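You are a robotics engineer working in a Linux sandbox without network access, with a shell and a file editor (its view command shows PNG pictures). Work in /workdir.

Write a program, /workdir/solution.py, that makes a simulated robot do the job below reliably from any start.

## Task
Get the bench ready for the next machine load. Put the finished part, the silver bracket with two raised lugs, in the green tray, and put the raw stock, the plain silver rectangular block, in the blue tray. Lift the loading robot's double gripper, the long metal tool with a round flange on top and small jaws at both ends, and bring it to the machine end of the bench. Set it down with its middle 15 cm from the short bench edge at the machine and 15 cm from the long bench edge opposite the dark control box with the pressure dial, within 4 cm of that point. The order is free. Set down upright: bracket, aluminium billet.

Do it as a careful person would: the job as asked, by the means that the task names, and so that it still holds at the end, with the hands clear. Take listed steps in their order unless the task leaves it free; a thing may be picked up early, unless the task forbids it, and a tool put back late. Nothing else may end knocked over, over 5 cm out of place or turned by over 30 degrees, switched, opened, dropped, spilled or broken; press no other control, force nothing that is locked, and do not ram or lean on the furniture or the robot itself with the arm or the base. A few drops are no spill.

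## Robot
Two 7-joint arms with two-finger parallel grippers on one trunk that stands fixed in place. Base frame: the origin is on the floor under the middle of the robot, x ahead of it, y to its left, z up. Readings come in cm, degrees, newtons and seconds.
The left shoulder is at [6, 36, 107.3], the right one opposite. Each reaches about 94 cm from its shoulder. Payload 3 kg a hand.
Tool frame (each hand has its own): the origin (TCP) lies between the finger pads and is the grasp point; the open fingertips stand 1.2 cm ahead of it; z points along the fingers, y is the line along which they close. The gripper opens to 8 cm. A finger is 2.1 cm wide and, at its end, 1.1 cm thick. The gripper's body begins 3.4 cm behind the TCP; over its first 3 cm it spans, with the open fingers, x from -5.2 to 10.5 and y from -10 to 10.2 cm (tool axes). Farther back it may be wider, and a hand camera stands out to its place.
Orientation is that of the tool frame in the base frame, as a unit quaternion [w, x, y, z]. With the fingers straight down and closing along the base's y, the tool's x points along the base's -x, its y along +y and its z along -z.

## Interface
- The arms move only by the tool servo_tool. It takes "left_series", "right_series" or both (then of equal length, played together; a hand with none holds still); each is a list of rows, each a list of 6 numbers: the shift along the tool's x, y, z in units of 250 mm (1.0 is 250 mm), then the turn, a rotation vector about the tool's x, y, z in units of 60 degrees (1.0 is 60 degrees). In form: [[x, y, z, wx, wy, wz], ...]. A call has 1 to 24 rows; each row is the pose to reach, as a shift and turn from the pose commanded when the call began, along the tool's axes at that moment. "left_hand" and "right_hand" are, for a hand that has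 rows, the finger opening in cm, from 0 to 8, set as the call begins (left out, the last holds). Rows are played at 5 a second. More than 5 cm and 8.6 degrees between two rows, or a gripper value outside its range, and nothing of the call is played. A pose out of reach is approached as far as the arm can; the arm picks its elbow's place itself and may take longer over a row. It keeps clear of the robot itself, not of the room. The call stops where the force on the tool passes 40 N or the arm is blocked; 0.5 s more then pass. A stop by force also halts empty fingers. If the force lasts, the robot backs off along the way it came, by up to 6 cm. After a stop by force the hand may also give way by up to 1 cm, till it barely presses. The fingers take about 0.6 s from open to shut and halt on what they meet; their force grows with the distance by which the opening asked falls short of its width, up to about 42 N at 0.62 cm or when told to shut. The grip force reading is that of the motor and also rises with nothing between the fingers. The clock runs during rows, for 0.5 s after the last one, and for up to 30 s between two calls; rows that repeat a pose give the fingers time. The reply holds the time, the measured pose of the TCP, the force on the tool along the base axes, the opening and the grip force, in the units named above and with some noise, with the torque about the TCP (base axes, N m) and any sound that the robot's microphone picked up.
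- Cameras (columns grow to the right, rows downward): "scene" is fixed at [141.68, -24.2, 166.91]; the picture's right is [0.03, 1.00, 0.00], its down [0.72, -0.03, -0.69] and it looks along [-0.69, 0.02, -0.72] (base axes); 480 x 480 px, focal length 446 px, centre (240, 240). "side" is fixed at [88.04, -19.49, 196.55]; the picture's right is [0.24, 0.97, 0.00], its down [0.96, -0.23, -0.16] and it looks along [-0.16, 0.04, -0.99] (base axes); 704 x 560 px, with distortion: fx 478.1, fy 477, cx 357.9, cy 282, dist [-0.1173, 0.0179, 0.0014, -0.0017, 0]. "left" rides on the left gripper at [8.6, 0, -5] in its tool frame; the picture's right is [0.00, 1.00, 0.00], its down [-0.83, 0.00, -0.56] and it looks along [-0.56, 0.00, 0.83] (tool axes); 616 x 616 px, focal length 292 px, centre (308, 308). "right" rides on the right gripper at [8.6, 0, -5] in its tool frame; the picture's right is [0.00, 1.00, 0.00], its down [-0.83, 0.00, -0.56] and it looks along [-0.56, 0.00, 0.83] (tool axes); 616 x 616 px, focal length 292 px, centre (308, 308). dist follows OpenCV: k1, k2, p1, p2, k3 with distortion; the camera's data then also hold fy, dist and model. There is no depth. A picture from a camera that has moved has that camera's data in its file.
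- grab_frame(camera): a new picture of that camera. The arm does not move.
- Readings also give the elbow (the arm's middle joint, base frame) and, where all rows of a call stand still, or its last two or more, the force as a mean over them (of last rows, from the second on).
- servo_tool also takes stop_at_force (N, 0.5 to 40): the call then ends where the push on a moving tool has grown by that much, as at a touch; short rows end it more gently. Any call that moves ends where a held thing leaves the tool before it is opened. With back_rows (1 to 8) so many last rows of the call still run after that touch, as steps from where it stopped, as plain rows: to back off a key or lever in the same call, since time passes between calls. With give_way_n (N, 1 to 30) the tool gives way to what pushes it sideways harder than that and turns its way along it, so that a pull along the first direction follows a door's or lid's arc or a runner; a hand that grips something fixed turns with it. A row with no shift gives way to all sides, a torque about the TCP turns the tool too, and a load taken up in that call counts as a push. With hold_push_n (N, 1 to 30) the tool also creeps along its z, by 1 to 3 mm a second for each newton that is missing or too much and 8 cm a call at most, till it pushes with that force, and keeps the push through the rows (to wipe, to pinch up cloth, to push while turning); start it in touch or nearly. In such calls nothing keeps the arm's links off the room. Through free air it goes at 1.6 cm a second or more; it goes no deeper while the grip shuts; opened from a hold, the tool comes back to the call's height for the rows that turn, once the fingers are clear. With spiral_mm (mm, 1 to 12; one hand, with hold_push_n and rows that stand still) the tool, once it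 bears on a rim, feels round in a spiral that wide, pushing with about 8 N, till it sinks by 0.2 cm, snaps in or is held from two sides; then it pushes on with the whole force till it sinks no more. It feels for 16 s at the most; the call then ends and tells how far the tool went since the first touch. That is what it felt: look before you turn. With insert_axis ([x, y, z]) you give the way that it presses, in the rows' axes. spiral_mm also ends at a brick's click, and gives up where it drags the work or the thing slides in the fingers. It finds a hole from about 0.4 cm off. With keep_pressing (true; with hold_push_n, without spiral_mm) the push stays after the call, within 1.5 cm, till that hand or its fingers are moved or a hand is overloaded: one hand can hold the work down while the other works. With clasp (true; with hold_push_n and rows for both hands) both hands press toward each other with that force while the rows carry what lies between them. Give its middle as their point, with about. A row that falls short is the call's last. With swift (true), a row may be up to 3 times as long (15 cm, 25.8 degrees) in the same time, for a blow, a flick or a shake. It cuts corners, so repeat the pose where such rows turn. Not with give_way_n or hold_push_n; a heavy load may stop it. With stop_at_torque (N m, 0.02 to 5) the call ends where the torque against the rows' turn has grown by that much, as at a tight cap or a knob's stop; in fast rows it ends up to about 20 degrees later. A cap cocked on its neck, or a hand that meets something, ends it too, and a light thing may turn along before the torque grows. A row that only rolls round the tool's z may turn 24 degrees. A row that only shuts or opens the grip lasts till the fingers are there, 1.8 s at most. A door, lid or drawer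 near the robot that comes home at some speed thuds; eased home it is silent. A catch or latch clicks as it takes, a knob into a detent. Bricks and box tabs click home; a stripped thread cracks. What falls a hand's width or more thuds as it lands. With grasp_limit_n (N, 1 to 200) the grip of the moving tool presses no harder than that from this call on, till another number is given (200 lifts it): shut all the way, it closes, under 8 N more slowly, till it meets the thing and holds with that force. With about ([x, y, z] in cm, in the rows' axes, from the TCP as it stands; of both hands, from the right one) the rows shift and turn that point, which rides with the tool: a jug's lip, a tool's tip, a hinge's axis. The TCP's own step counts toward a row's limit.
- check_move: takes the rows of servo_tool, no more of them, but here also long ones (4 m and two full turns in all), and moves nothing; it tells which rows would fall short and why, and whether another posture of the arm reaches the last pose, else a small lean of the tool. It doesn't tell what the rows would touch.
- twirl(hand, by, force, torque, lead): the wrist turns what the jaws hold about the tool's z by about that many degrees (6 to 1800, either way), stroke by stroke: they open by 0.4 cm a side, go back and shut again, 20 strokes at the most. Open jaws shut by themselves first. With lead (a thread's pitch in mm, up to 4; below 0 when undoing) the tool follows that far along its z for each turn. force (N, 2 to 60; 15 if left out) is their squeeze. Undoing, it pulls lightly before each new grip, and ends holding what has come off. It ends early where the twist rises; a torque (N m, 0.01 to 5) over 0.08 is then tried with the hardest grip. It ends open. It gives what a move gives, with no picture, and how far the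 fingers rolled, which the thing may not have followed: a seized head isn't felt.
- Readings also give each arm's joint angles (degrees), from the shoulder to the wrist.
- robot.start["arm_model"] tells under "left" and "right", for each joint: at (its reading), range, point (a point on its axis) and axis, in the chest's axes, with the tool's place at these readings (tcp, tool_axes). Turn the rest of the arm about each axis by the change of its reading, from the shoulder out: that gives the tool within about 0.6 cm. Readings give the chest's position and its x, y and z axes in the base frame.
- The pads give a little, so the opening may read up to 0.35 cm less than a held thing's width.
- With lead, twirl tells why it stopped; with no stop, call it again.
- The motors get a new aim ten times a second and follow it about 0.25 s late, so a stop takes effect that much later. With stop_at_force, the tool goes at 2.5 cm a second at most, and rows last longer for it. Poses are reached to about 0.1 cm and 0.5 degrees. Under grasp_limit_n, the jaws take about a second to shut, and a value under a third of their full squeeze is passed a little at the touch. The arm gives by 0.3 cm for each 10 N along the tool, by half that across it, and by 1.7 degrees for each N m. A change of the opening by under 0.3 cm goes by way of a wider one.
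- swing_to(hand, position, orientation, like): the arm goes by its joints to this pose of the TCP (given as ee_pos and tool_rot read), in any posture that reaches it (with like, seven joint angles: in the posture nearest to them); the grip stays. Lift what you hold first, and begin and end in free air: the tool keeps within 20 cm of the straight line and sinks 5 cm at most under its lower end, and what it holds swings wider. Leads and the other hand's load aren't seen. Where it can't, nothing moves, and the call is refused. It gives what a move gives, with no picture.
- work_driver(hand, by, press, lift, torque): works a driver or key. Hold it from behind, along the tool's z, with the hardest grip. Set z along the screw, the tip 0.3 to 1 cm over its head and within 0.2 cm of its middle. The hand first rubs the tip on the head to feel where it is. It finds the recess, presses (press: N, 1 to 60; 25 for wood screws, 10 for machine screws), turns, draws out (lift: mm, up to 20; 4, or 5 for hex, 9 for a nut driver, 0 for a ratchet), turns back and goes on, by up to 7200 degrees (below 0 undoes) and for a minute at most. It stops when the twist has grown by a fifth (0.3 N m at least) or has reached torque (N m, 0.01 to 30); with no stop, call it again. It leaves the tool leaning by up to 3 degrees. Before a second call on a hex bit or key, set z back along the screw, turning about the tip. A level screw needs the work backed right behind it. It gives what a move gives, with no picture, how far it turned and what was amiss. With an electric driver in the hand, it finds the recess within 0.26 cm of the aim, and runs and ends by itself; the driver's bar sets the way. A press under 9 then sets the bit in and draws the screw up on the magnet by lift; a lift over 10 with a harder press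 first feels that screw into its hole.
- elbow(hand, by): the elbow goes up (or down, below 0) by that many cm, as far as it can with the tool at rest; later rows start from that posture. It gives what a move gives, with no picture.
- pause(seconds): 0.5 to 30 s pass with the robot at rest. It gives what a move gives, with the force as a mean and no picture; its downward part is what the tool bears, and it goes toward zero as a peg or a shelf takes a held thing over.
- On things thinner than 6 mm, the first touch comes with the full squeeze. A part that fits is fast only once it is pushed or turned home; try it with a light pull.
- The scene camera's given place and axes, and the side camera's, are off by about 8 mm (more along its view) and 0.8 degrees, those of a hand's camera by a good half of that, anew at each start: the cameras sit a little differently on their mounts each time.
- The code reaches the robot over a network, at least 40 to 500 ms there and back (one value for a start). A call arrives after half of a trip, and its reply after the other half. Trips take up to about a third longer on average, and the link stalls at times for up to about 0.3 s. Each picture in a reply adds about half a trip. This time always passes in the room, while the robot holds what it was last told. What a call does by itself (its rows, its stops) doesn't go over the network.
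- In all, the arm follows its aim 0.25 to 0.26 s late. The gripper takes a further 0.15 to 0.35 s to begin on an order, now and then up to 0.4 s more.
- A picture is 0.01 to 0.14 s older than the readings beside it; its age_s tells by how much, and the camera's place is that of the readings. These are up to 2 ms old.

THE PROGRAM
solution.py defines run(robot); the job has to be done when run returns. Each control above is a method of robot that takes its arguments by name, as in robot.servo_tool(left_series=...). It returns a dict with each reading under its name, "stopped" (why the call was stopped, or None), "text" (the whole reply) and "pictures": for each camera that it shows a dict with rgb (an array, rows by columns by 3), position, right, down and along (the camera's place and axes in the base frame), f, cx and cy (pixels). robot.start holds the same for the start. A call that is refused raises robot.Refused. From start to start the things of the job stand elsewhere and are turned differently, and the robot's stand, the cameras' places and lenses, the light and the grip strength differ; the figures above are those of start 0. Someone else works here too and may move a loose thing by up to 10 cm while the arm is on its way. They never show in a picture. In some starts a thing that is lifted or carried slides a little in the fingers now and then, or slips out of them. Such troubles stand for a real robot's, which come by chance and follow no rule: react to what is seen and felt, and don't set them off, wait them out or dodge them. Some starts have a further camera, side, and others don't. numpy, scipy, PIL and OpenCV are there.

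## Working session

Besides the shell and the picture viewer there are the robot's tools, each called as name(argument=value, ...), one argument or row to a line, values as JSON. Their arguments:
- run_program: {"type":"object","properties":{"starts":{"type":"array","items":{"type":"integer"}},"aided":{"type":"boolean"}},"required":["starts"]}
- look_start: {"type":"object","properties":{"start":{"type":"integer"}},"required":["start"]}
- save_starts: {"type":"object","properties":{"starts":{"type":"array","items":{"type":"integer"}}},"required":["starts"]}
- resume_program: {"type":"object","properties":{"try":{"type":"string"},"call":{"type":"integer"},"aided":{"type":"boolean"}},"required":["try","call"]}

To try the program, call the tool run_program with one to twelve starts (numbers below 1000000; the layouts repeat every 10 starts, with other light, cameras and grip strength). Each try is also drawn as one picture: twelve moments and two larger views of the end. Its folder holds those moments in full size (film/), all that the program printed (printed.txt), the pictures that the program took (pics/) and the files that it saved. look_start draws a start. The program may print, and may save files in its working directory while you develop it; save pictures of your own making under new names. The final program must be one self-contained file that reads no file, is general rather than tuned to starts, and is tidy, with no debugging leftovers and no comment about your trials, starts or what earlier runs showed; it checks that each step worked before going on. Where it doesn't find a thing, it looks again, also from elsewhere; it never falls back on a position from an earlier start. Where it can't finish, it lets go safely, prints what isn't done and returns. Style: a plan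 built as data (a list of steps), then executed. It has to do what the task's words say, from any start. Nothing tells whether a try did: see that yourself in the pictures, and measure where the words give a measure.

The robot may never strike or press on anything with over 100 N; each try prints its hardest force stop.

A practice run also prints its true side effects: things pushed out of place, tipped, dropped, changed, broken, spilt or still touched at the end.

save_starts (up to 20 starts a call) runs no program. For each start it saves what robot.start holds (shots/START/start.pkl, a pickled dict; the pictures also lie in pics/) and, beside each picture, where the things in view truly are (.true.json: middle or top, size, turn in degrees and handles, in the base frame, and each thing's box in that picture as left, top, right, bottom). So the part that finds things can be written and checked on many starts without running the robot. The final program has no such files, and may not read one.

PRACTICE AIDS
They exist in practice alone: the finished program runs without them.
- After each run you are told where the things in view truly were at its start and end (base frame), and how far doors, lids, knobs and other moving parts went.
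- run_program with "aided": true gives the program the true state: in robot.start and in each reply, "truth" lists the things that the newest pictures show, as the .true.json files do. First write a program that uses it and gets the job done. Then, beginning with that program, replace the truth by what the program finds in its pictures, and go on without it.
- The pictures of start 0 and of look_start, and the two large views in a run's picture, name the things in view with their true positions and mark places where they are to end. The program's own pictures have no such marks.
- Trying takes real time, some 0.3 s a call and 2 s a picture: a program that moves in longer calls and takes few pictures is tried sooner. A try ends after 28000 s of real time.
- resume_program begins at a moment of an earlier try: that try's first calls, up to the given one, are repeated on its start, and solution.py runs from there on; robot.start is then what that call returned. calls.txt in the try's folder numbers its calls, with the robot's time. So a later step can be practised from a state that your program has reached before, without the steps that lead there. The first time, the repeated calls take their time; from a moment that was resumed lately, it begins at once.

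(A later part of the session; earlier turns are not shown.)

run_program(
  starts=[63,64,65,66,67,68,69,70,71,72],
)

```text
start 63: the program ran to its end; ended at 390 s after 170 calls; force stops 0; side effects: none; picture: runs/021_start63/film.png
truly, at the start (base frame, cm): clamped bracket middle [57.8, 6.4, 86.8], turned 45.0 degrees; out tray top [90.0, -17.0, 85.4], turned 180.0 degrees; aluminium billet middle [75.6, -3.7, 87.0], turned 164.0 degrees; tray top [92.7, -45.6, 85.4], turned 13.0 degrees; double gripper middle [72.3, -24.6, 87.3], turned -86.0 degrees; loading bench top top [89.0, -5.0, 85.0], turned -180.0 degrees; first gripper left jaw middle [71.5, -15.1, 86.3], slid to 0.0 (shut 0.0, open 0.5); second gripper left jaw middle [73.0, -34.2, 86.3], slid to 0.0 (shut 0.0, open 0.5)
truly, at the end (base frame, cm): clamped bracket middle [89.0, -17.0, 87.2], turned 87.0 degrees; out tray top [90.0, -17.0, 85.4], turned -180.0 degrees; aluminium billet middle [90.9, -42.0, 87.4], turned 180.0 degrees; tray top [92.7, -45.6, 85.4], turned 13.0 degrees; double gripper middle [66.7, -60.8, 87.3], turned -86.0 degrees; loading bench top top [89.0, -5.0, 85.0], turned -180.0 degrees; first gripper left jaw middle [66.0, -51.2, 86.3], slid to 0.0 (shut 0.0, open 0.5); first gripper right jaw middle [68.9, -51.0, 86.3], slid to 0.0 (shut 0.0, open 0.5)
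truly, parts that move: first gripper left jaw slides from 0 (shut) to 5 (open) mm: 0 at the start, 0 to 0 on the way, 0 at the end; second gripper left jaw slides from 0 (shut) to 5 (open) mm: 0 at the start, 0 to 0 on the way, 0 at the end; second gripper right jaw slides from 0 (shut) to 5 (open) mm: 0 at the start, 0 to 0 on the way, 0 at the end; first gripper right jaw slides from 0 (shut) to 5 (open) mm: 0 at the start, 0 to 0 on the way, 0 at the end; gauge lift lever turns from 0 (shut) to 55 (open) degrees: -0 at the start, -0 to -0 on the way, -0 at the end; load tilt button slides from 0 (shut) to 4 (open) mm: -0 at the start, -0 to -0 on the way, -0 at the end; gauge plunger slides from 0 (shut) to 25 (open) mm: -0 at the start, -0 to -0 on the way, -0 at the end; air valve turns from 0 (shut) to 90 (open) degrees: 90 at the start, 90 to 90 on the way, 90 at the end
done: look over the bench
double gripper: stopped in row 7 (right hand): the held thing left the tool; the commanded pose is now the measured one; looking again
double gripper: stopped in row 7 (right hand): the held thing left the tool; the commanded pose is now the measured one; looking again
double gripper: it slipped out of the fingers; looking again
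done: bring the double gripper to its place
done: bring the billet to its place
bracket: stopped in row 7 (right hand): the held thing left the tool; the commanded pose is now the measured one; looking again
bracket: it is not where it was; looking again
done: bring the bracket to its place
done: see the double gripper at its place
done: see the billet at its place
done: see the bracket at its place
done: take the hands clear

start 64: the program ran to its end; ended at 280 s after 118 calls; force stops 0; side effects: none; picture: runs/021_start64/film.png
truly, at the start (base frame, cm): clamped bracket middle [62.7, 4.2, 86.8], turned 8.0 degrees; out tray top [86.3, -26.4, 85.4], turned -103.0 degrees; aluminium billet middle [68.4, -23.1, 87.0], turned -17.0 degrees; tray top [87.2, -54.4, 85.4], turned 91.0 degrees; double gripper middle [57.5, -18.2, 87.3], turned -105.0 degrees; loading bench top top [84.0, -5.0, 85.0], turned -180.0 degrees; first gripper left jaw middle [60.0, -9.0, 86.3], slid to 0.0 (shut 0.0, open 0.5); first gripper right jaw middle [62.8, -9.7, 86.3], slid to 0.0 (shut 0.0, open 0.5); second gripper left jaw middle [55.0, -27.5, 86.3], slid to 0.0 (shut 0.0, open 0.5); second gripper right jaw middle [57.8, -28.2, 86.3], slid to 0.0 (shut 0.0, open 0.5); chip brush middle [80.5, 6.2, 85.8], turned -90.0 degrees
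truly, at the end (base frame, cm): clamped bracket middle [83.1, -26.7, 87.2], turned 9.0 degrees; out tray top [86.3, -26.4, 85.4], turned -103.0 degrees; aluminium billet middle [85.4, -54.8, 87.4], turned -17.0 degrees; tray top [87.2, -54.4, 85.4], turned 91.0 degrees; double gripper middle [61.6, -60.3, 87.3], turned -106.0 degrees; loading bench top top [84.0, -5.0, 85.0], turned -180.0 degrees; first gripper left jaw middle [64.1, -51.1, 86.3], slid to 0.0 (shut 0.0, open 0.5); first gripper right jaw middle [66.9, -51.9, 86.3], slid to 0.0 (shut 0.0, open 0.5); second gripper left jaw middle [59.0, -69.6, 86.3], slid to 0.0 (shut 0.0, open 0.5)
truly, parts that move: first gripper left jaw slides from 0 (shut) to 5 (open) mm: 0 at the start, 0 to 0 on the way, 0 at the end; first gripper right jaw slides from 0 (shut) to 5 (open) mm: 0 at the start, 0 to 0 on the way, 0 at the end; second gripper left jaw slides from 0 (shut) to 5 (open) mm: 0 at the start, 0 to 0 on the way, 0 at the end; second gripper right jaw slides from 0 (shut) to 5 (open) mm: 0 at the start, 0 to 0 on the way, 0 at the end; gauge lift lever turns from 0 (shut) to 55 (open) degrees: -0 at the start, -0 to -0 on the way, -0 at the end; load tilt button slides from 0 (shut) to 4 (open) mm: -0 at the start, -0 to -0 on the way, -0 at the end; air valve turns from 0 (shut) to 90 (open) degrees: 90 at the start, 90 to 90 on the way, 90 at the end; level button slides from 0 (shut) to 4 (open) mm: -0 at the start, -0 to -0 on the way, -0 at the end
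done: look over the bench
done: bring the double gripper to its place
billet: stopped in row 7 (right hand): the held thing left the tool; the commanded pose is now the measured one; looking again
done: bring the billet to its place
done: bring the bracket to its place
done: see the double gripper at its place
done: see the billet at its place
done: see the bracket at its place
done: take the hands clear

start 65: the program ran to its end; ended at 295 s after 126 calls; force stops 0; side effects: none; picture: runs/021_start65/film.png
truly, at the start (base frame, cm): clamped bracket middle [54.5, 17.0, 86.8], turned 139.0 degrees; out tray top [85.0, -22.0, 85.4], turned 180.0 degrees; aluminium billet middle [51.4, -12.8, 87.0], turned -50.0 degrees; tray top [88.8, -46.3, 85.4], turned -165.0 degrees; double gripper middle [60.8, -31.6, 87.3], turned -38.0 degrees; loading bench top top [84.0, -10.0, 85.0], turned -180.0 degrees; second gripper left jaw middle [68.3, -37.6, 86.3], slid to 0.0 (shut 0.0, open 0.5); first gripper left jaw middle [53.3, -25.7, 86.3], slid to 0.0 (shut 0.0, open 0.5); second gripper right jaw middle [70.1, -35.3, 86.3], slid to 0.0 (shut 0.0, open 0.5); first gripper right jaw middle [55.1, -23.4, 86.3], slid to 0.0 (shut 0.0, open 0.5); chip brush middle [80.5, 1.2, 85.8], turned -90.0 degrees
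truly, at the end (base frame, cm): clamped bracket middle [83.0, -24.0, 87.2], turned 154.0 degrees; out tray top [85.0, -22.0, 85.4], turned 180.0 degrees; aluminium billet middle [86.5, -45.7, 87.4], turned -40.0 degrees; tray top [88.8, -46.3, 85.4], turned -165.0 degrees; double gripper middle [62.2, -66.9, 87.3], turned -33.0 degrees; loading bench top top [84.0, -10.0, 85.0], turned -180.0 degrees; first gripper right jaw middle [55.8, -59.2, 86.3], slid to 0.0 (shut 0.0, open 0.5); first gripper left jaw middle [54.2, -61.6, 86.3], slid to 0.0 (shut 0.0, open 0.5)
truly, parts that move: second gripper left jaw slides from 0 (shut) to 5 (open) mm: 0 at the start, 0 to 0 on the way, 0 at the end; first gripper left jaw slides from 0 (shut) to 5 (open) mm: 0 at the start, 0 to 0 on the way, 0 at the end; second gripper right jaw slides from 0 (shut) to 5 (open) mm: 0 at the start, 0 to 0 on the way, 0 at the end; first gripper right jaw slides from 0 (shut) to 5 (open) mm: 0 at the start, 0 to 0 on the way, 0 at the end; gauge lift lever turns from 0 (shut) to 55 (open) degrees: -0 at the start, -0 to -0 on the way, -0 at the end; gauge plunger slides from 0 (shut) to 25 (open) mm: -0 at the start, -0 to -0 on the way, -0 at the end; load tilt button slides from 0 (shut) to 4 (open) mm: -0 at the start, -0 to -0 on the way, -0 at the end; air valve turns from 0 (shut) to 90 (open) degrees: 90 at the start, 90 to 90 on the way, 90 at the end
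done: look over the bench
double gripper: stopped in row 9 (right hand): the held thing left the tool; the commanded pose is now the measured one; looking again
done: bring the double gripper to its place
billet: it is not where it was; looking again
done: bring the billet to its place
done: bring the bracket to its place
done: see the double gripper at its place
done: see the billet at its place
done: see the bracket at its place
done: take the hands clear

start 66: the program ran to its end; ended at 485 s after 194 calls; force stops 0; side effects: none; picture: runs/021_start66/film.png
truly, at the start (base frame, cm): clamped bracket middle [58.5, 28.6, 86.8], turned -68.0 degrees; out tray top [93.2, -17.4, 85.4], turned 107.0 degrees; aluminium billet middle [66.3, 23.0, 87.0], turned -5.0 degrees; tray top [87.2, -49.7, 85.4], turned -121.0 degrees; double gripper middle [65.6, -8.2, 87.3], turned -123.0 degrees; loading bench top top [84.0, 0.0, 85.0], turned -180.0 degrees; first gripper left jaw middle [70.7, -0.1, 86.3], slid to 0.0 (shut 0.0, open 0.5); chip brush middle [80.5, 11.2, 85.8], turned -90.0 degrees; first gripper right jaw middle [73.2, -1.7, 86.3], slid to 0.0 (shut 0.0, open 0.5); sponge middle [87.5, 18.0, 86.6]; second gripper right jaw middle [62.9, -17.9, 86.3], slid to 0.0 (shut 0.0, open 0.5); second gripper left jaw middle [60.4, -16.3, 86.3], slid to 0.0 (shut 0.0, open 0.5); cleaning cloth middle [85.3, 35.3, 85.1]; rubber stamp middle [99.0, 25.0, 88.9], turned -90.0 degrees; gauge lift lever middle [104.5, -0.8, 104.2], turned to -0.0 degrees (shut 0.0, open 55.0)
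truly, at the end (base frame, cm): clamped bracket middle [91.2, -17.9, 87.2], turned -68.0 degrees; out tray top [93.2, -17.4, 85.4], turned 107.0 degrees; aluminium billet middle [86.4, -49.4, 87.4], turned -40.0 degrees; tray top [87.2, -49.7, 85.4], turned -121.0 degrees; double gripper middle [61.7, -54.8, 87.3], turned -122.0 degrees; loading bench top top [84.0, 0.0, 85.0], turned -180.0 degrees; second gripper left jaw middle [56.6, -62.9, 86.3], slid to 0.0 (shut 0.0, open 0.5); first gripper left jaw middle [66.9, -46.7, 86.3], slid to 0.0 (shut 0.0, open 0.5); second gripper right jaw middle [59.1, -64.4, 86.3], slid to 0.0 (shut 0.0, open 0.5); first gripper right jaw middle [69.3, -48.3, 86.3], slid to 0.0 (shut 0.0, open 0.5)
truly, parts that move: first gripper left jaw slides from 0 (shut) to 5 (open) mm: 0 at the start, 0 to 0 on the way, 0 at the end; first gripper right jaw slides from 0 (shut) to 5 (open) mm: 0 at the start, 0 to 0 on the way, 0 at the end; second gripper right jaw slides from 0 (shut) to 5 (open) mm: 0 at the start, 0 to 0 on the way, 0 at the end; second gripper left jaw slides from 0 (shut) to 5 (open) mm: 0 at the start, 0 to 0 on the way, 0 at the end; gauge lift lever turns from 0 (shut) to 55 (open) degrees: -0 at the start, -0 to -0 on the way, -0 at the end; gauge plunger slides from 0 (shut) to 25 (open) mm: -0 at the start, -0 to -0 on the way, -0 at the end; air valve turns from 0 (shut) to 90 (open) degrees: 90 at the start, 90 to 90 on the way, 90 at the end; load tilt button slides from 0 (shut) to 4 (open) mm: -0 at the start, -0 to -0 on the way, -0 at the end
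done: look over the bench
done: bring the double gripper to its place
billet: stopped in row 11 (right hand): the held thing left the tool; the commanded pose is now the measured one; looking again
billet: stopped in row 7 (right hand): the held thing left the tool; the commanded pose is now the measured one; looking again
billet: stopped in row 8 (left hand): the held thing left the tool; the commanded pose is now the measured one; looking again
billet: stopped in row 7 (right hand): the held thing left the tool; the commanded pose is now the measured one; looking again
done: bring the billet to its place
done: bring the bracket to its place
done: see the double gripper at its place
done: see the billet at its place
done: see the bracket at its place
done: take the hands clear

start 67: the program ran to its end; ended at 373 s after 164 calls; force stops 0; side effects: none; picture: runs/021_start67/film.png
truly, at the start (base frame, cm): clamped bracket middle [52.7, 3.3, 86.8], turned 74.0 degrees; out tray top [85.0, -17.0, 85.4], turned 180.0 degrees; aluminium billet middle [66.2, 7.9, 87.0], turned -6.0 degrees; tray top [96.0, -40.9, 85.4], turned 174.0 degrees; double gripper middle [59.8, -19.3, 87.3], turned -24.0 degrees; loading bench top top [84.0, -5.0, 85.0], turned -180.0 degrees; chip brush middle [80.5, 6.2, 85.8], turned -90.0 degrees; second gripper left jaw middle [68.6, -23.2, 86.3], slid to 0.0 (shut 0.0, open 0.5); first gripper right jaw middle [52.2, -12.8, 86.3], slid to 0.0 (shut 0.0, open 0.5); sponge middle [87.5, 13.0, 86.6]; first gripper left jaw middle [51.0, -15.5, 86.3], slid to 0.0 (shut 0.0, open 0.5); second gripper right jaw middle [69.8, -20.5, 86.3], slid to 0.0 (shut 0.0, open 0.5); finished parts tray middle [85.0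, -17.0, 86.2], turned 180.0 degrees; gauge lift lever middle [104.5, -5.8, 104.2], turned to -0.0 degrees (shut 0.0, open 55.0); cleaning cloth middle [85.3, 30.3, 85.1]; rubber stamp middle [99.0, 20.0, 88.9], turned -90.0 degrees
truly, at the end (base frame, cm): clamped bracket middle [85.1, -17.0, 87.2], turned 74.0 degrees; out tray top [85.0, -17.0, 85.4], turned 180.0 degrees; aluminium billet middle [94.0, -41.7, 87.4], turned -8.0 degrees; tray top [96.0, -40.9, 85.4], turned 174.0 degrees; double gripper middle [62.7, -62.0, 87.3], turned -20.0 degrees; loading bench top top [84.0, -5.0, 85.0], turned -180.0 degrees; first gripper right jaw middle [54.6, -56.0, 86.3], slid to 0.0 (shut 0.0, open 0.5); first gripper left jaw middle [53.7, -58.7, 86.3], slid to 0.0 (shut 0.0, open 0.5)
truly, parts that move: second gripper left jaw slides from 0 (shut) to 5 (open) mm: 0 at the start, 0 to 0 on the way, 0 at the end; first gripper right jaw slides from 0 (shut) to 5 (open) mm: 0 at the start, 0 to 0 on the way, 0 at the end; first gripper left jaw slides from 0 (shut) to 5 (open) mm: 0 at the start, 0 to 0 on the way, 0 at the end; second gripper right jaw slides from 0 (shut) to 5 (open) mm: 0 at the start, 0 to 0 on the way, 0 at the end; gauge lift lever turns from 0 (shut) to 55 (open) degrees: -0 at the start, -0 to -0 on the way, -0 at the end; spray bottle trigger turns from 0 (shut) to 20 (open) degrees: -0 at the start, -0 to -0 on the way, -0 at the end; gauge plunger slides from 0 (shut) to 25 (open) mm: -0 at the start, -0 to -0 on the way, -0 at the end; air valve turns from 0 (shut) to 90 (open) degrees: 90 at the start, 90 to 90 on the way, 90 at the end
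done: look over the bench
double gripper: stopped in row 17 (right hand): the held thing left the tool; the commanded pose is now the measured one; looking again
double gripper: stopped in row 20 (right hand): the held thing left the tool; the commanded pose is now the measured one; looking again
done: bring the double gripper to its place
billet: it is not where it was; looking again
billet: stopped in row 12 (right hand): the held thing left the tool; the commanded pose is now the measured one; looking again
done: bring the billet to its place
done: bring the bracket to its place
done: see the double gripper at its place
done: see the billet at its place
done: see the bracket at its place
done: take the hands clear

start 68: the program ran to its end; ended at 400 s after 134 calls; force stops 0; side effects: none; picture: runs/021_start68/film.png
truly, at the start (base frame, cm): clamped bracket middle [61.9, 32.8, 86.8], turned 1.0 degrees; out tray top [80.6, -21.0, 85.4], turned -11.0 degrees; aluminium billet middle [52.6, 17.8, 87.0], turned -168.0 degrees; tray top [99.1, -51.9, 85.4], turned 10.0 degrees; double gripper middle [57.4, -0.5, 87.3], turned -149.0 degrees; loading bench top top [84.0, 0.0, 85.0], turned 180.0 degrees; first gripper left jaw middle [65.6, 4.4, 86.3], slid to 0.0 (shut 0.0, open 0.5); first gripper right jaw middle [67.1, 1.9, 86.3], slid to 0.0 (shut 0.0, open 0.5); chip brush middle [80.5, 11.2, 85.8], turned -90.0 degrees; sponge middle [87.5, 18.0, 86.6]; finished parts tray middle [80.6, -21.0, 86.2], turned -11.0 degrees; second gripper right jaw middle [50.6, -7.9, 86.3], slid to 0.0 (shut 0.0, open 0.5); cleaning cloth middle [85.3, 35.2, 85.1]; second gripper left jaw middle [49.1, -5.4, 86.3], slid to 0.0 (shut 0.0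, open 0.5); rubber stamp middle [99.0, 25.0, 88.9], turned -90.0 degrees; gauge lift lever middle [104.5, -0.8, 104.2], turned to -0.0 degrees (shut 0.0, open 55.0)
truly, at the end (base frame, cm): clamped bracket middle [78.6, -14.4, 87.2], turned -104.0 degrees; out tray top [80.6, -21.0, 85.4], turned -11.0 degrees; aluminium billet middle [94.5, -48.6, 87.4], turned 177.0 degrees; tray top [99.1, -51.9, 85.4], turned 10.0 degrees; double gripper middle [62.3, -54.3, 87.3], turned -149.0 degrees; loading bench top top [84.0, 0.0, 85.0], turned 180.0 degrees; second gripper left jaw middle [54.1, -59.3, 86.3], slid to 0.0 (shut 0.0, open 0.5); second gripper right jaw middle [55.6, -61.8, 86.3], slid to 0.0 (shut 0.0, open 0.5); first gripper left jaw middle [70.5, -49.4, 86.3], slid to 0.0 (shut 0.0, open 0.5); first gripper right jaw middle [72.0, -51.9, 86.3], slid to 0.0 (shut 0.0, open 0.5)
truly, parts that move: first gripper left jaw slides from 0 (shut) to 5 (open) mm: 0 at the start, 0 to 0 on the way, 0 at the end; first gripper right jaw slides from 0 (shut) to 5 (open) mm: 0 at the start, 0 to 0 on the way, 0 at the end; second gripper right jaw slides from 0 (shut) to 5 (open) mm: 0 at the start, 0 to 0 on the way, 0 at the end; second gripper left jaw slides from 0 (shut) to 5 (open) mm: 0 at the start, 0 to 0 on the way, 0 at the end; gauge lift lever turns from 0 (shut) to 55 (open) degrees: -0 at the start, -0 to -0 on the way, -0 at the end; gauge plunger slides from 0 (shut) to 25 (open) mm: -0 at the start, -0 to -0 on the way, -0 at the end; level button slides from 0 (shut) to 4 (open) mm: -0 at the start, -0 to -0 on the way, -0 at the end; load tilt button slides from 0 (shut) to 4 (open) mm: -0 at the start, -0 to -0 on the way, -0 at the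 end
done: look over the bench
done: bring the double gripper to its place
done: bring the billet to its place
done: bring the bracket to its place
done: see the double gripper at its place
done: see the billet at its place
done: see the bracket at its place
done: take the hands clear

start 69: the program ran to its end; ended at 297 s after 104 calls; force stops 0; side effects: none; picture: runs/021_start69/film.png
truly, at the start (base frame, cm): clamped bracket middle [63.1, 25.4, 86.8], turned -169.0 degrees; out tray top [85.0, -12.0, 85.4], turned 180.0 degrees; aluminium billet middle [70.9, -16.5, 87.0], turned 98.0 degrees; tray top [95.8, -51.2, 85.4], turned -56.0 degrees; double gripper middle [63.3, -30.3, 87.3], turned -133.0 degrees; loading bench top top [84.0, 0.0, 85.0], turned 180.0 degrees; second gripper left jaw middle [56.8, -37.4, 86.3], slid to 0.0 (shut 0.0, open 0.5); second gripper right jaw middle [59.0, -39.4, 86.3], slid to 0.0 (shut 0.0, open 0.5); chip brush middle [80.5, 11.2, 85.8], turned -90.0 degrees; first gripper left jaw middle [69.8, -23.3, 86.3], slid to 0.0 (shut 0.0, open 0.5); first gripper right jaw middle [71.9, -25.3, 86.3], slid to 0.0 (shut 0.0, open 0.5)
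truly, at the end (base frame, cm): clamped bracket middle [82.9, -14.0, 87.2], turned 177.0 degrees; out tray top [85.0, -12.0, 85.4], turned 180.0 degrees; aluminium billet middle [91.2, -51.8, 87.4], turned 159.0 degrees; tray top [95.8, -51.2, 85.4], turned -56.0 degrees; double gripper middle [61.8, -54.6, 87.3], turned -133.0 degrees; loading bench top top [84.0, 0.0, 85.0], turned 180.0 degrees; second gripper left jaw middle [55.3, -61.7, 86.3], slid to 0.0 (shut 0.0, open 0.5); second gripper right jaw middle [57.4, -63.7, 86.3], slid to 0.0 (shut 0.0, open 0.5); first gripper left jaw middle [68.3, -47.6, 86.3], slid to 0.0 (shut 0.0, open 0.5); first gripper right jaw middle [70.4, -49.6, 86.3], slid to 0.0 (shut 0.0, open 0.5)
truly, parts that move: second gripper left jaw slides from 0 (shut) to 5 (open) mm: 0 at the start, 0 to 0 on the way, 0 at the end; second gripper right jaw slides from 0 (shut) to 5 (open) mm: 0 at the start, 0 to 0 on the way, 0 at the end; first gripper left jaw slides from 0 (shut) to 5 (open) mm: 0 at the start, 0 to 0 on the way, 0 at the end; first gripper right jaw slides from 0 (shut) to 5 (open) mm: 0 at the start, 0 to 0 on the way, 0 at the end; gauge lift lever turns from 0 (shut) to 55 (open) degrees: -0 at the start, -0 to -0 on the way, -0 at the end; gauge plunger slides from 0 (shut) to 25 (open) mm: -0 at the start, -0 to -0 on the way, -0 at the end; air valve turns from 0 (shut) to 90 (open) degrees: 90 at the start, 90 to 90 on the way, 90 at the end; load tilt button slides from 0 (shut) to 4 (open) mm: -0 at the start, -0 to -0 on the way, -0 at the end
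done: look over the bench
done: bring the double gripper to its place
done: bring the billet to its place
done: bring the bracket to its place
done: see the double gripper at its place
done: see the billet at its place
done: see the bracket at its place
done: take the hands clear

start 70: the program ran to its end; ended at 264 s after 104 calls; force stops 0; side effects: none; picture: runs/021_start70/film.png
truly, at the start (base frame, cm): clamped bracket middle [62.6, 8.9, 86.8], turned -99.0 degrees; out tray top [79.7, -15.4, 85.4], turned -87.0 degrees; aluminium billet middle [68.7, 15.9, 87.0], turned 56.0 degrees; tray top [91.4, -53.8, 85.4], turned -111.0 degrees; double gripper middle [59.0, -28.5, 87.3], turned -109.0 degrees; loading bench top top [84.0, -5.0, 85.0], turned 180.0 degrees; second gripper left jaw middle [55.9, -37.6, 86.3], slid to 0.0 (shut 0.0, open 0.5); second gripper right jaw middle [58.6, -38.6, 86.3], slid to 0.0 (shut 0.0, open 0.5); first gripper left jaw middle [62.1, -19.5, 86.3], slid to 0.0 (shut 0.0, open 0.5); first gripper right jaw middle [64.9, -20.5, 86.3], slid to 0.0 (shut 0.0, open 0.5); spray bottle middle [83.0, 60.5, 98.5], turned 180.0 degrees; spray bottle trigger middle [86.7, 60.5, 107.5], turned to -0.0 degrees (shut 0.0, open 20.0)
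truly, at the end (base frame, cm): clamped bracket middle [79.7, -15.3, 87.2], turned -99.0 degrees; out tray top [79.7, -15.4, 85.4], turned -87.0 degrees; aluminium billet middle [88.3, -53.6, 87.4], turned 56.0 degrees; tray top [91.4, -53.8, 85.4], turned -111.0 degrees; double gripper middle [61.7, -60.2, 87.3], turned -109.0 degrees; loading bench top top [84.0, -5.0, 85.0], turned 180.0 degrees; first gripper left jaw middle [64.9, -51.2, 86.3], slid to 0.0 (shut 0.0, open 0.5); first gripper right jaw middle [67.6, -52.1, 86.3], slid to 0.0 (shut 0.0, open 0.5); second gripper left jaw middle [58.5, -69.3, 86.3], slid to 0.0 (shut 0.0, open 0.5); second gripper right jaw middle [61.3, -70.2, 86.3], slid to 0.0 (shut 0.0, open 0.5)
truly, parts that move: second gripper left jaw slides from 0 (shut) to 5 (open) mm: 0 at the start, 0 to 0 on the way, 0 at the end; second gripper right jaw slides from 0 (shut) to 5 (open) mm: 0 at the start, 0 to 0 on the way, 0 at the end; first gripper left jaw slides from 0 (shut) to 5 (open) mm: 0 at the start, 0 to 0 on the way, 0 at the end; first gripper right jaw slides from 0 (shut) to 5 (open) mm: 0 at the start, 0 to 0 on the way, 0 at the end; spray bottle trigger turns from 0 (shut) to 20 (open) degrees: -0 at the start, -0 to -0 on the way, -0 at the end; gauge lift lever turns from 0 (shut) to 55 (open) degrees: -0 at the start, -0 to -0 on the way, -0 at the end; gauge plunger slides from 0 (shut) to 25 (open) mm: -0 at the start, -0 to -0 on the way, -0 at the end; air valve turns from 0 (shut) to 90 (open) degrees: 90 at the start, 90 to 90 on the way, 90 at the end
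done: look over the bench
done: bring the double gripper to its place
done: bring the billet to its place
done: bring the bracket to its place
done: see the double gripper at its place
done: see the billet at its place
done: see the bracket at its place
done: take the hands clear

start 71: the program ran to its end; ended at 286 s after 103 calls; force stops 0; side effects: none; picture: runs/021_start71/film.png
truly, at the start (base frame, cm): clamped bracket middle [66.6, 18.1, 86.8], turned 84.0 degrees; out tray top [85.0, -12.0, 85.4], turned 180.0 degrees; aluminium billet middle [58.1, -2.7, 87.0], turned -46.0 degrees; tray top [84.7, -52.2, 85.4], turned 165.0 degrees; double gripper middle [64.3, -17.7, 87.3], turned -84.0 degrees; loading bench top top [84.0, 0.0, 85.0], turned -180.0 degrees; second gripper left jaw middle [65.3, -27.2, 86.3], slid to 0.0 (shut 0.0, open 0.5); second gripper right jaw middle [68.2, -26.9, 86.3], slid to 0.0 (shut 0.0, open 0.5); spray bottle middle [83.0, 65.5, 98.5], turned -180.0 degrees; job card middle [81.0, 54.0, 85.0], turned -90.0 degrees
truly, at the end (base frame, cm): clamped bracket middle [85.0, -12.0, 87.2], turned 85.0 degrees; out tray top [85.0, -12.0, 85.4], turned -180.0 degrees; aluminium billet middle [84.9, -52.4, 87.4], turned -45.0 degrees; tray top [84.7, -52.2, 85.4], turned 164.0 degrees; double gripper middle [61.5, -55.7, 87.3], turned -83.0 degrees; loading bench top top [84.0, 0.0, 85.0], turned -180.0 degrees; first gripper left jaw middle [60.4, -46.2, 86.3], slid to 0.0 (shut 0.0, open 0.5); first gripper right jaw middle [63.3, -45.8, 86.3], slid to 0.0 (shut 0.0, open 0.5); second gripper left jaw middle [62.6, -65.2, 86.3], slid to 0.0 (shut 0.0, open 0.5); second gripper right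 jaw middle [65.5, -64.9, 86.3], slid to 0.0 (shut 0.0, open 0.5)
truly, parts that move: second gripper left jaw slides from 0 (shut) to 5 (open) mm: 0 at the start, 0 to 0 on the way, 0 at the end; second gripper right jaw slides from 0 (shut) to 5 (open) mm: 0 at the start, 0 to 0 on the way, 0 at the end; first gripper right jaw slides from 0 (shut) to 5 (open) mm: 0 at the start, 0 to 0 on the way, 0 at the end; first gripper left jaw slides from 0 (shut) to 5 (open) mm: 0 at the start, 0 to 0 on the way, 0 at the end; gauge lift lever turns from 0 (shut) to 55 (open) degrees: -0 at the start, -0 to -0 on the way, -0 at the end; level button slides from 0 (shut) to 4 (open) mm: -0 at the start, -0 to -0 on the way, -0 at the end; load tilt button slides from 0 (shut) to 4 (open) mm: -0 at the start, -0 to -0 on the way, -0 at the end; clamp lever turns from 0 (shut) to 60 (open) degrees: 60 at the start, 60 to 60 on the way, 60 at the end
done: look over the bench
done: bring the double gripper to its place
done: bring the billet to its place
done: bring the bracket to its place
done: see the double gripper at its place
done: see the billet at its place
done: see the bracket at its place
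done: take the hands clear

start 72: the program ran to its end; ended at 268 s after 104 calls; force stops 0; side effects: none; picture: runs/021_start72/film.png
truly, at the start (base frame, cm): clamped bracket middle [73.5, 0.0, 86.8], turned -134.0 degrees; out tray top [82.4, -17.1, 85.4], turned 102.0 degrees; aluminium billet middle [53.3, -7.7, 87.0], turned -9.0 degrees; tray top [91.9, -48.3, 85.4], turned -129.0 degrees; double gripper middle [56.2, -40.2, 87.3], turned -117.0 degrees; loading bench top top [84.0, -5.0, 85.0], turned -180.0 degrees; second gripper left jaw middle [51.9, -48.8, 86.3], slid to 0.0 (shut 0.0, open 0.5); second gripper right jaw middle [54.5, -50.1, 86.3], slid to 0.0 (shut 0.0, open 0.5); chip brush middle [80.5, 6.2, 85.8], turned -90.0 degrees; first gripper left jaw middle [60.5, -31.7, 86.3], slid to 0.0 (shut 0.0, open 0.5); first gripper right jaw middle [63.1, -33.0, 86.3], slid to 0.0 (shut 0.0, open 0.5); finished parts tray middle [82.4, -17.1, 86.2], turned 102.0 degrees; sponge middle [87.5, 13.0, 86.6]; gauge lift lever middle [104.5, -5.8, 104.2], turned to -0.0 degrees (shut 0.0, open 55.0)
truly, at the end (base frame, cm): clamped bracket middle [81.4, -17.4, 87.2], turned -134.0 degrees; out tray top [82.4, -17.1, 85.4], turned 102.0 degrees; aluminium billet middle [89.8, -49.2, 87.4], turned -8.0 degrees; tray top [92.0, -48.3, 85.4], turned -129.0 degrees; double gripper middle [61.9, -59.8, 87.3], turned -117.0 degrees; loading bench top top [84.0, -5.0, 85.0], turned -180.0 degrees; first gripper left jaw middle [66.2, -51.2, 86.3], slid to 0.0 (shut 0.0, open 0.5); first gripper right jaw middle [68.8, -52.5, 86.3], slid to 0.0 (shut 0.0, open 0.5); second gripper left jaw middle [57.5, -68.3, 86.3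], slid to 0.0 (shut 0.0, open 0.5); second gripper right jaw middle [60.1, -69.6, 86.3], slid to 0.0 (shut 0.0, open 0.5)
truly, parts that move: second gripper left jaw slides from 0 (shut) to 5 (open) mm: 0 at the start, 0 to 0 on the way, 0 at the end; second gripper right jaw slides from 0 (shut) to 5 (open) mm: 0 at the start, 0 to 0 on the way, 0 at the end; first gripper left jaw slides from 0 (shut) to 5 (open) mm: 0 at the start, 0 to 0 on the way, 0 at the end; first gripper right jaw slides from 0 (shut) to 5 (open) mm: 0 at the start, 0 to 0 on the way, 0 at the end; gauge lift lever turns from 0 (shut) to 55 (open) degrees: -0 at the start, -0 to -0 on the way, -0 at the end; load tilt button slides from 0 (shut) to 4 (open) mm: -0 at the start, -0 to -0 on the way, -0 at the end; level button slides from 0 (shut) to 4 (open) mm: -0 at the start, -0 to -0 on the way, -0 at the end; air valve turns from 0 (shut) to 90 (open) degrees: 90 at the start, 90 to 90 on the way, 90 at the end
done: look over the bench
done: bring the double gripper to its place
done: bring the billet to its place
done: bring the bracket to its place
done: see the double gripper at its place
done: see the billet at its place
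done: see the bracket at its place
done: take the hands clear
```

```bash
cd /workdir; python3 - <<'E'
import numpy as np
D={63:((89,-5),(66.7,-60.8),(89.0,-17.0,87),(90,-17,-180),(90.9,-42.0,180),(92.7,-45.6,13)),
64:((84,-5),(61.6,-60.3),(83.1,-26.7,9),(86.3,-26.4,-103),(85.4,-54.8,-17),(87.2,-54.4,91)),
65:((84,-10),(62.2,-66.9),(83,-24,154),(85,-22,180),(86.5,-45.7,-40),(88.8,-46.3,-165)),
66:((84,0),(61.7,-54.8),(91.2,-17.9,-68),(93.2,-17.4,107),(86.4,-49.4,-40),(87.2,-49.7,-121)),
67:((84,-5),(62.7,-62),(85.1,-17,74),(85,-17,180),(94,-41.7,-8),(96,-40.9,174)),
68:((84,0),(62.3,-54.3),(78.6,-14.4,-104),(80.6,-21,-11),(94.5,-48.6,177),(99.1,-51.9,10)),
69:((84,0),(61.8,-54.6),(82.9,-14,177),(85,-12,180),(91.2,-51.8,159),(95.8,-51.2,-56)),
70:((84,-5),(61.7,-60.2),(79.7,-15.3,-99),(79.7,-15.4,-87),(88.3,-53.6,56),(91.4,-53.8,-111)),
71:((84,0),(61.5,-55.7),(85,-12,85),(85,-12,-180),(84.9,-52.4,-45),(84.7,-52.2,164)),
72:((84,-5),(61.9,-59.8),(81.4,-17.4,-134),(82.4,-17.1,102),(89.8,-49.2,-8),(92,-48.3,-129))}
R=lambda a:np.array([[np.cos(np.radians(a)),-np.sin(np.radians(a))],[np.sin(np.radians(a)),np.cos(np.radians(a))]])
def m(p,t,size):
    c=np.array([(i*size[0]/2,j*size[1]/2) for i in(-1,1) for j in(-1,1)])@R(p[2]).T+p[:2]
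    return (np.array([7.9,9.4])-abs((c-t[:2])@R(t[2]))).min()
for k,(b,g,br,gt,bi,bt) in D.items():
    print(k,'gripper off %.1f'%np.hypot(g[0]-b[0]+21,g[1]-b[1]+56),'bracket to wall %.1f'%m(br,gt,(2.4,6.6)),'billet to wall %.1f'%m(bi,bt,(5,2.2)))
E
cmp solution.py dev/solution_run021.py && echo "solution.py is the tested build"; grep -n "#" solution.py; grep -c "left the tool\|slipped out" runs/021_start*/printed.txt
```

```text
63 gripper off 1.3 bracket to wall 3.5 billet to wall 3.9
64 gripper off 1.6 bracket to wall 3.4 billet to wall 4.9
65 gripper off 1.2 bracket to wall 3.4 billet to wall 3.5
66 gripper off 1.8 bracket to wall 3.9 billet to wall 5.9
67 gripper off 1.0 bracket to wall 4.3 billet to wall 3.5
68 gripper off 1.8 bracket to wall 1.3 billet to wall 1.3
69 gripper off 1.8 bracket to wall 4.0 billet to wall 2.9
70 gripper off 1.5 bracket to wall 5.9 billet to wall 4.3
71 gripper off 1.5 bracket to wall 4.5 billet to wall 4.9
72 gripper off 1.6 bracket to wall 4.4 billet to wall 3.6
solution.py is the tested build
28:# ---------------------------------------------------------------- geometry
65:# ---------------------------------------------------------------- what the things look like
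208:# ---------------------------------------------------------------- pictures
337:# ---------------------------------------------------------------- fitting models to pictures
551:# ---------------------------------------------------------------- the arms
738:# ---------------------------------------------------------------- the bench and places on it
847:# ---------------------------------------------------------------- planning one transfer
1007:# ---------------------------------------------------------------- doing the job
1026:    # ---- moving about
1062:    # ---- finding things
1208:    # ---- moving things
1344:    # ---- the steps
runs/021_start63/printed.txt:4
runs/021_start64/printed.txt:1
runs/021_start65/printed.txt:1
runs/021_start66/printed.txt:4
runs/021_start67/printed.txt:3
runs/021_start68/printed.txt:0
runs/021_start69/printed.txt:0
runs/021_start70/printed.txt:0
runs/021_start71/printed.txt:0
runs/021_start72/printed.txt:0
```

View /workdir/runs/021_start66/film.png

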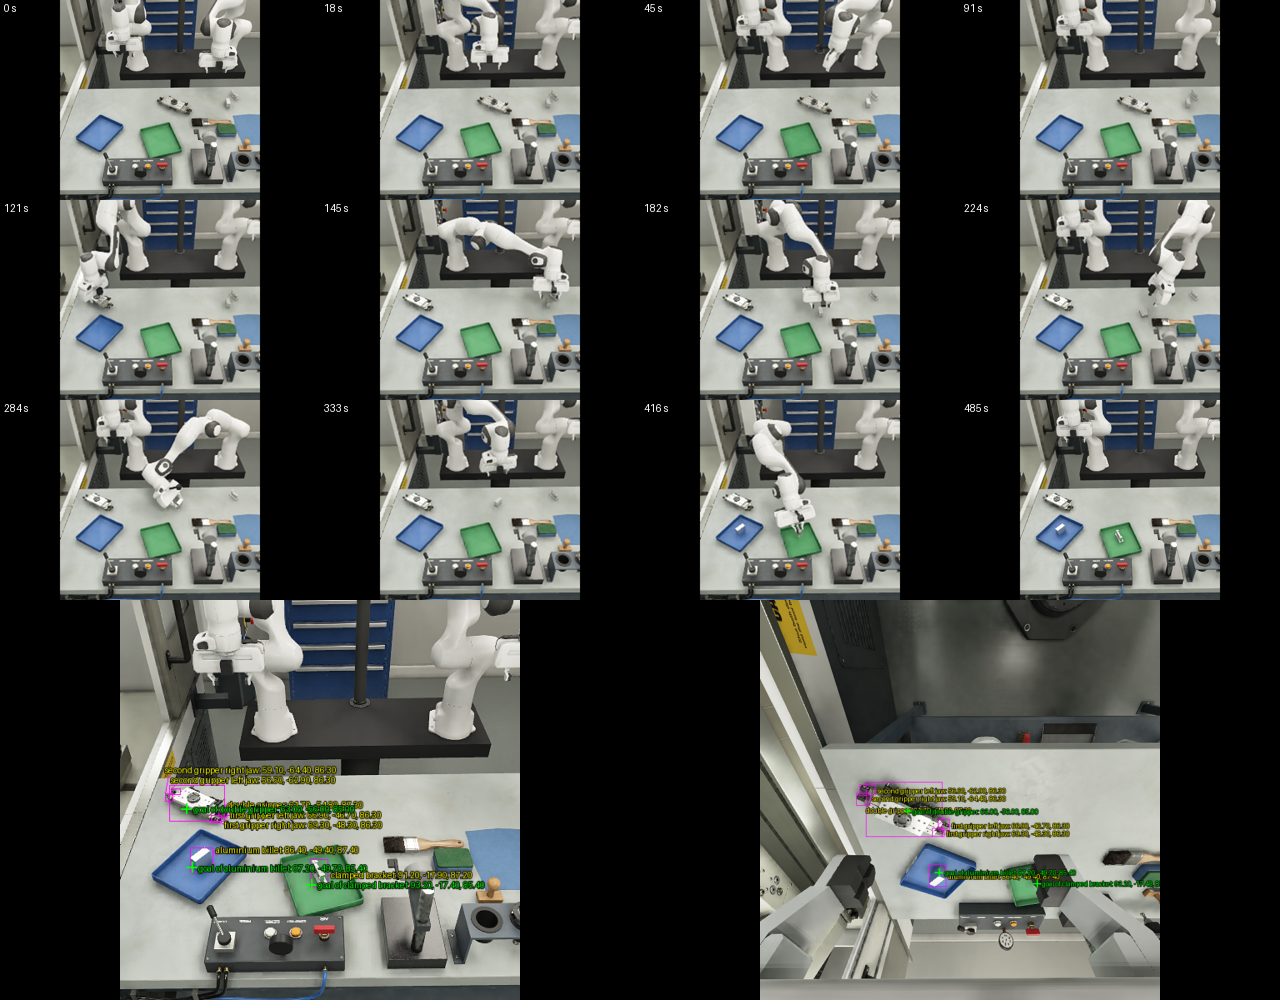

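View /workdir/runs/021_start68/film.png

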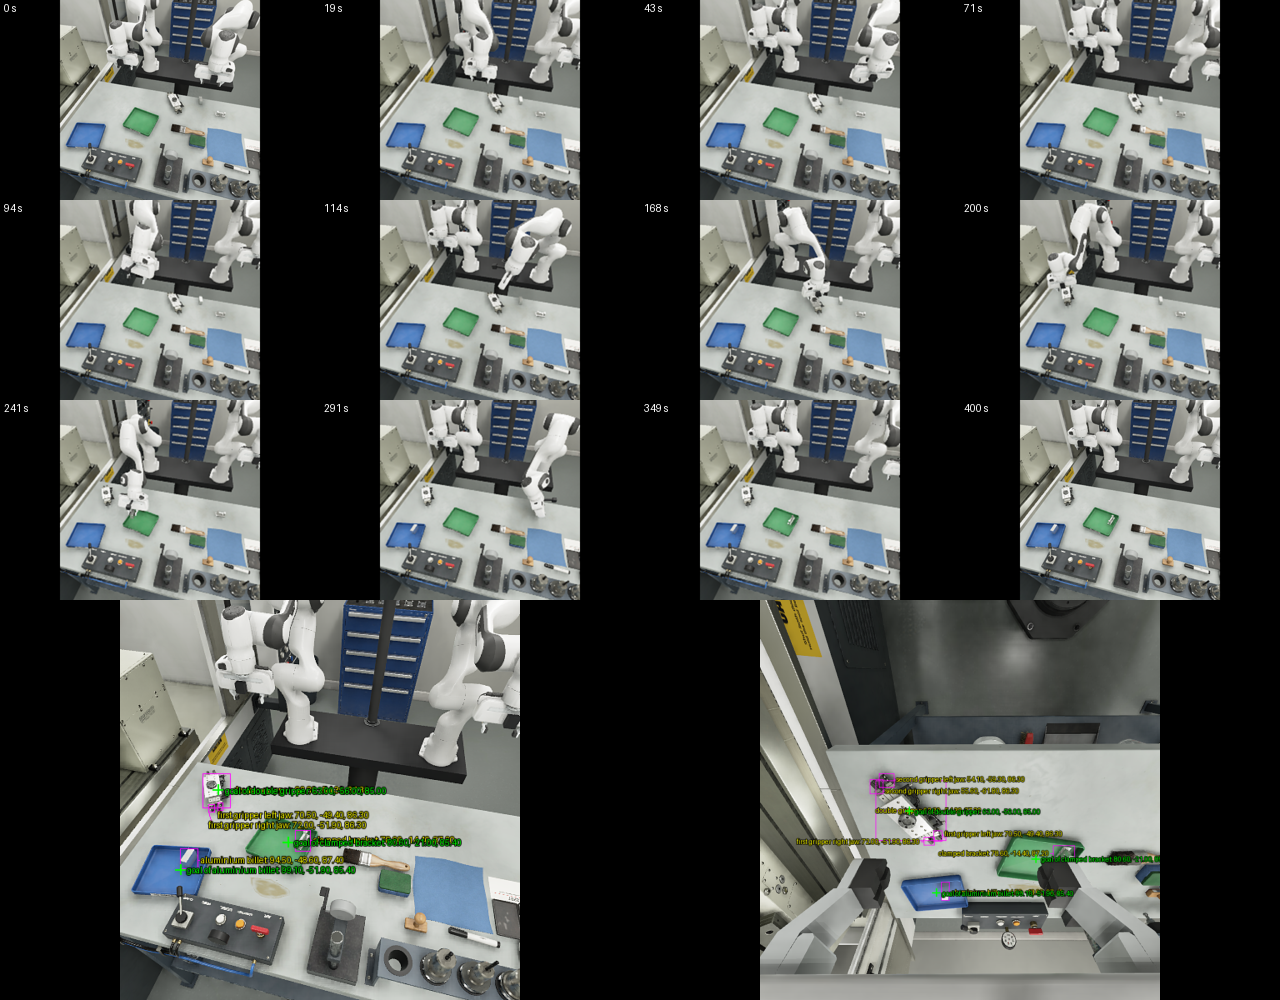

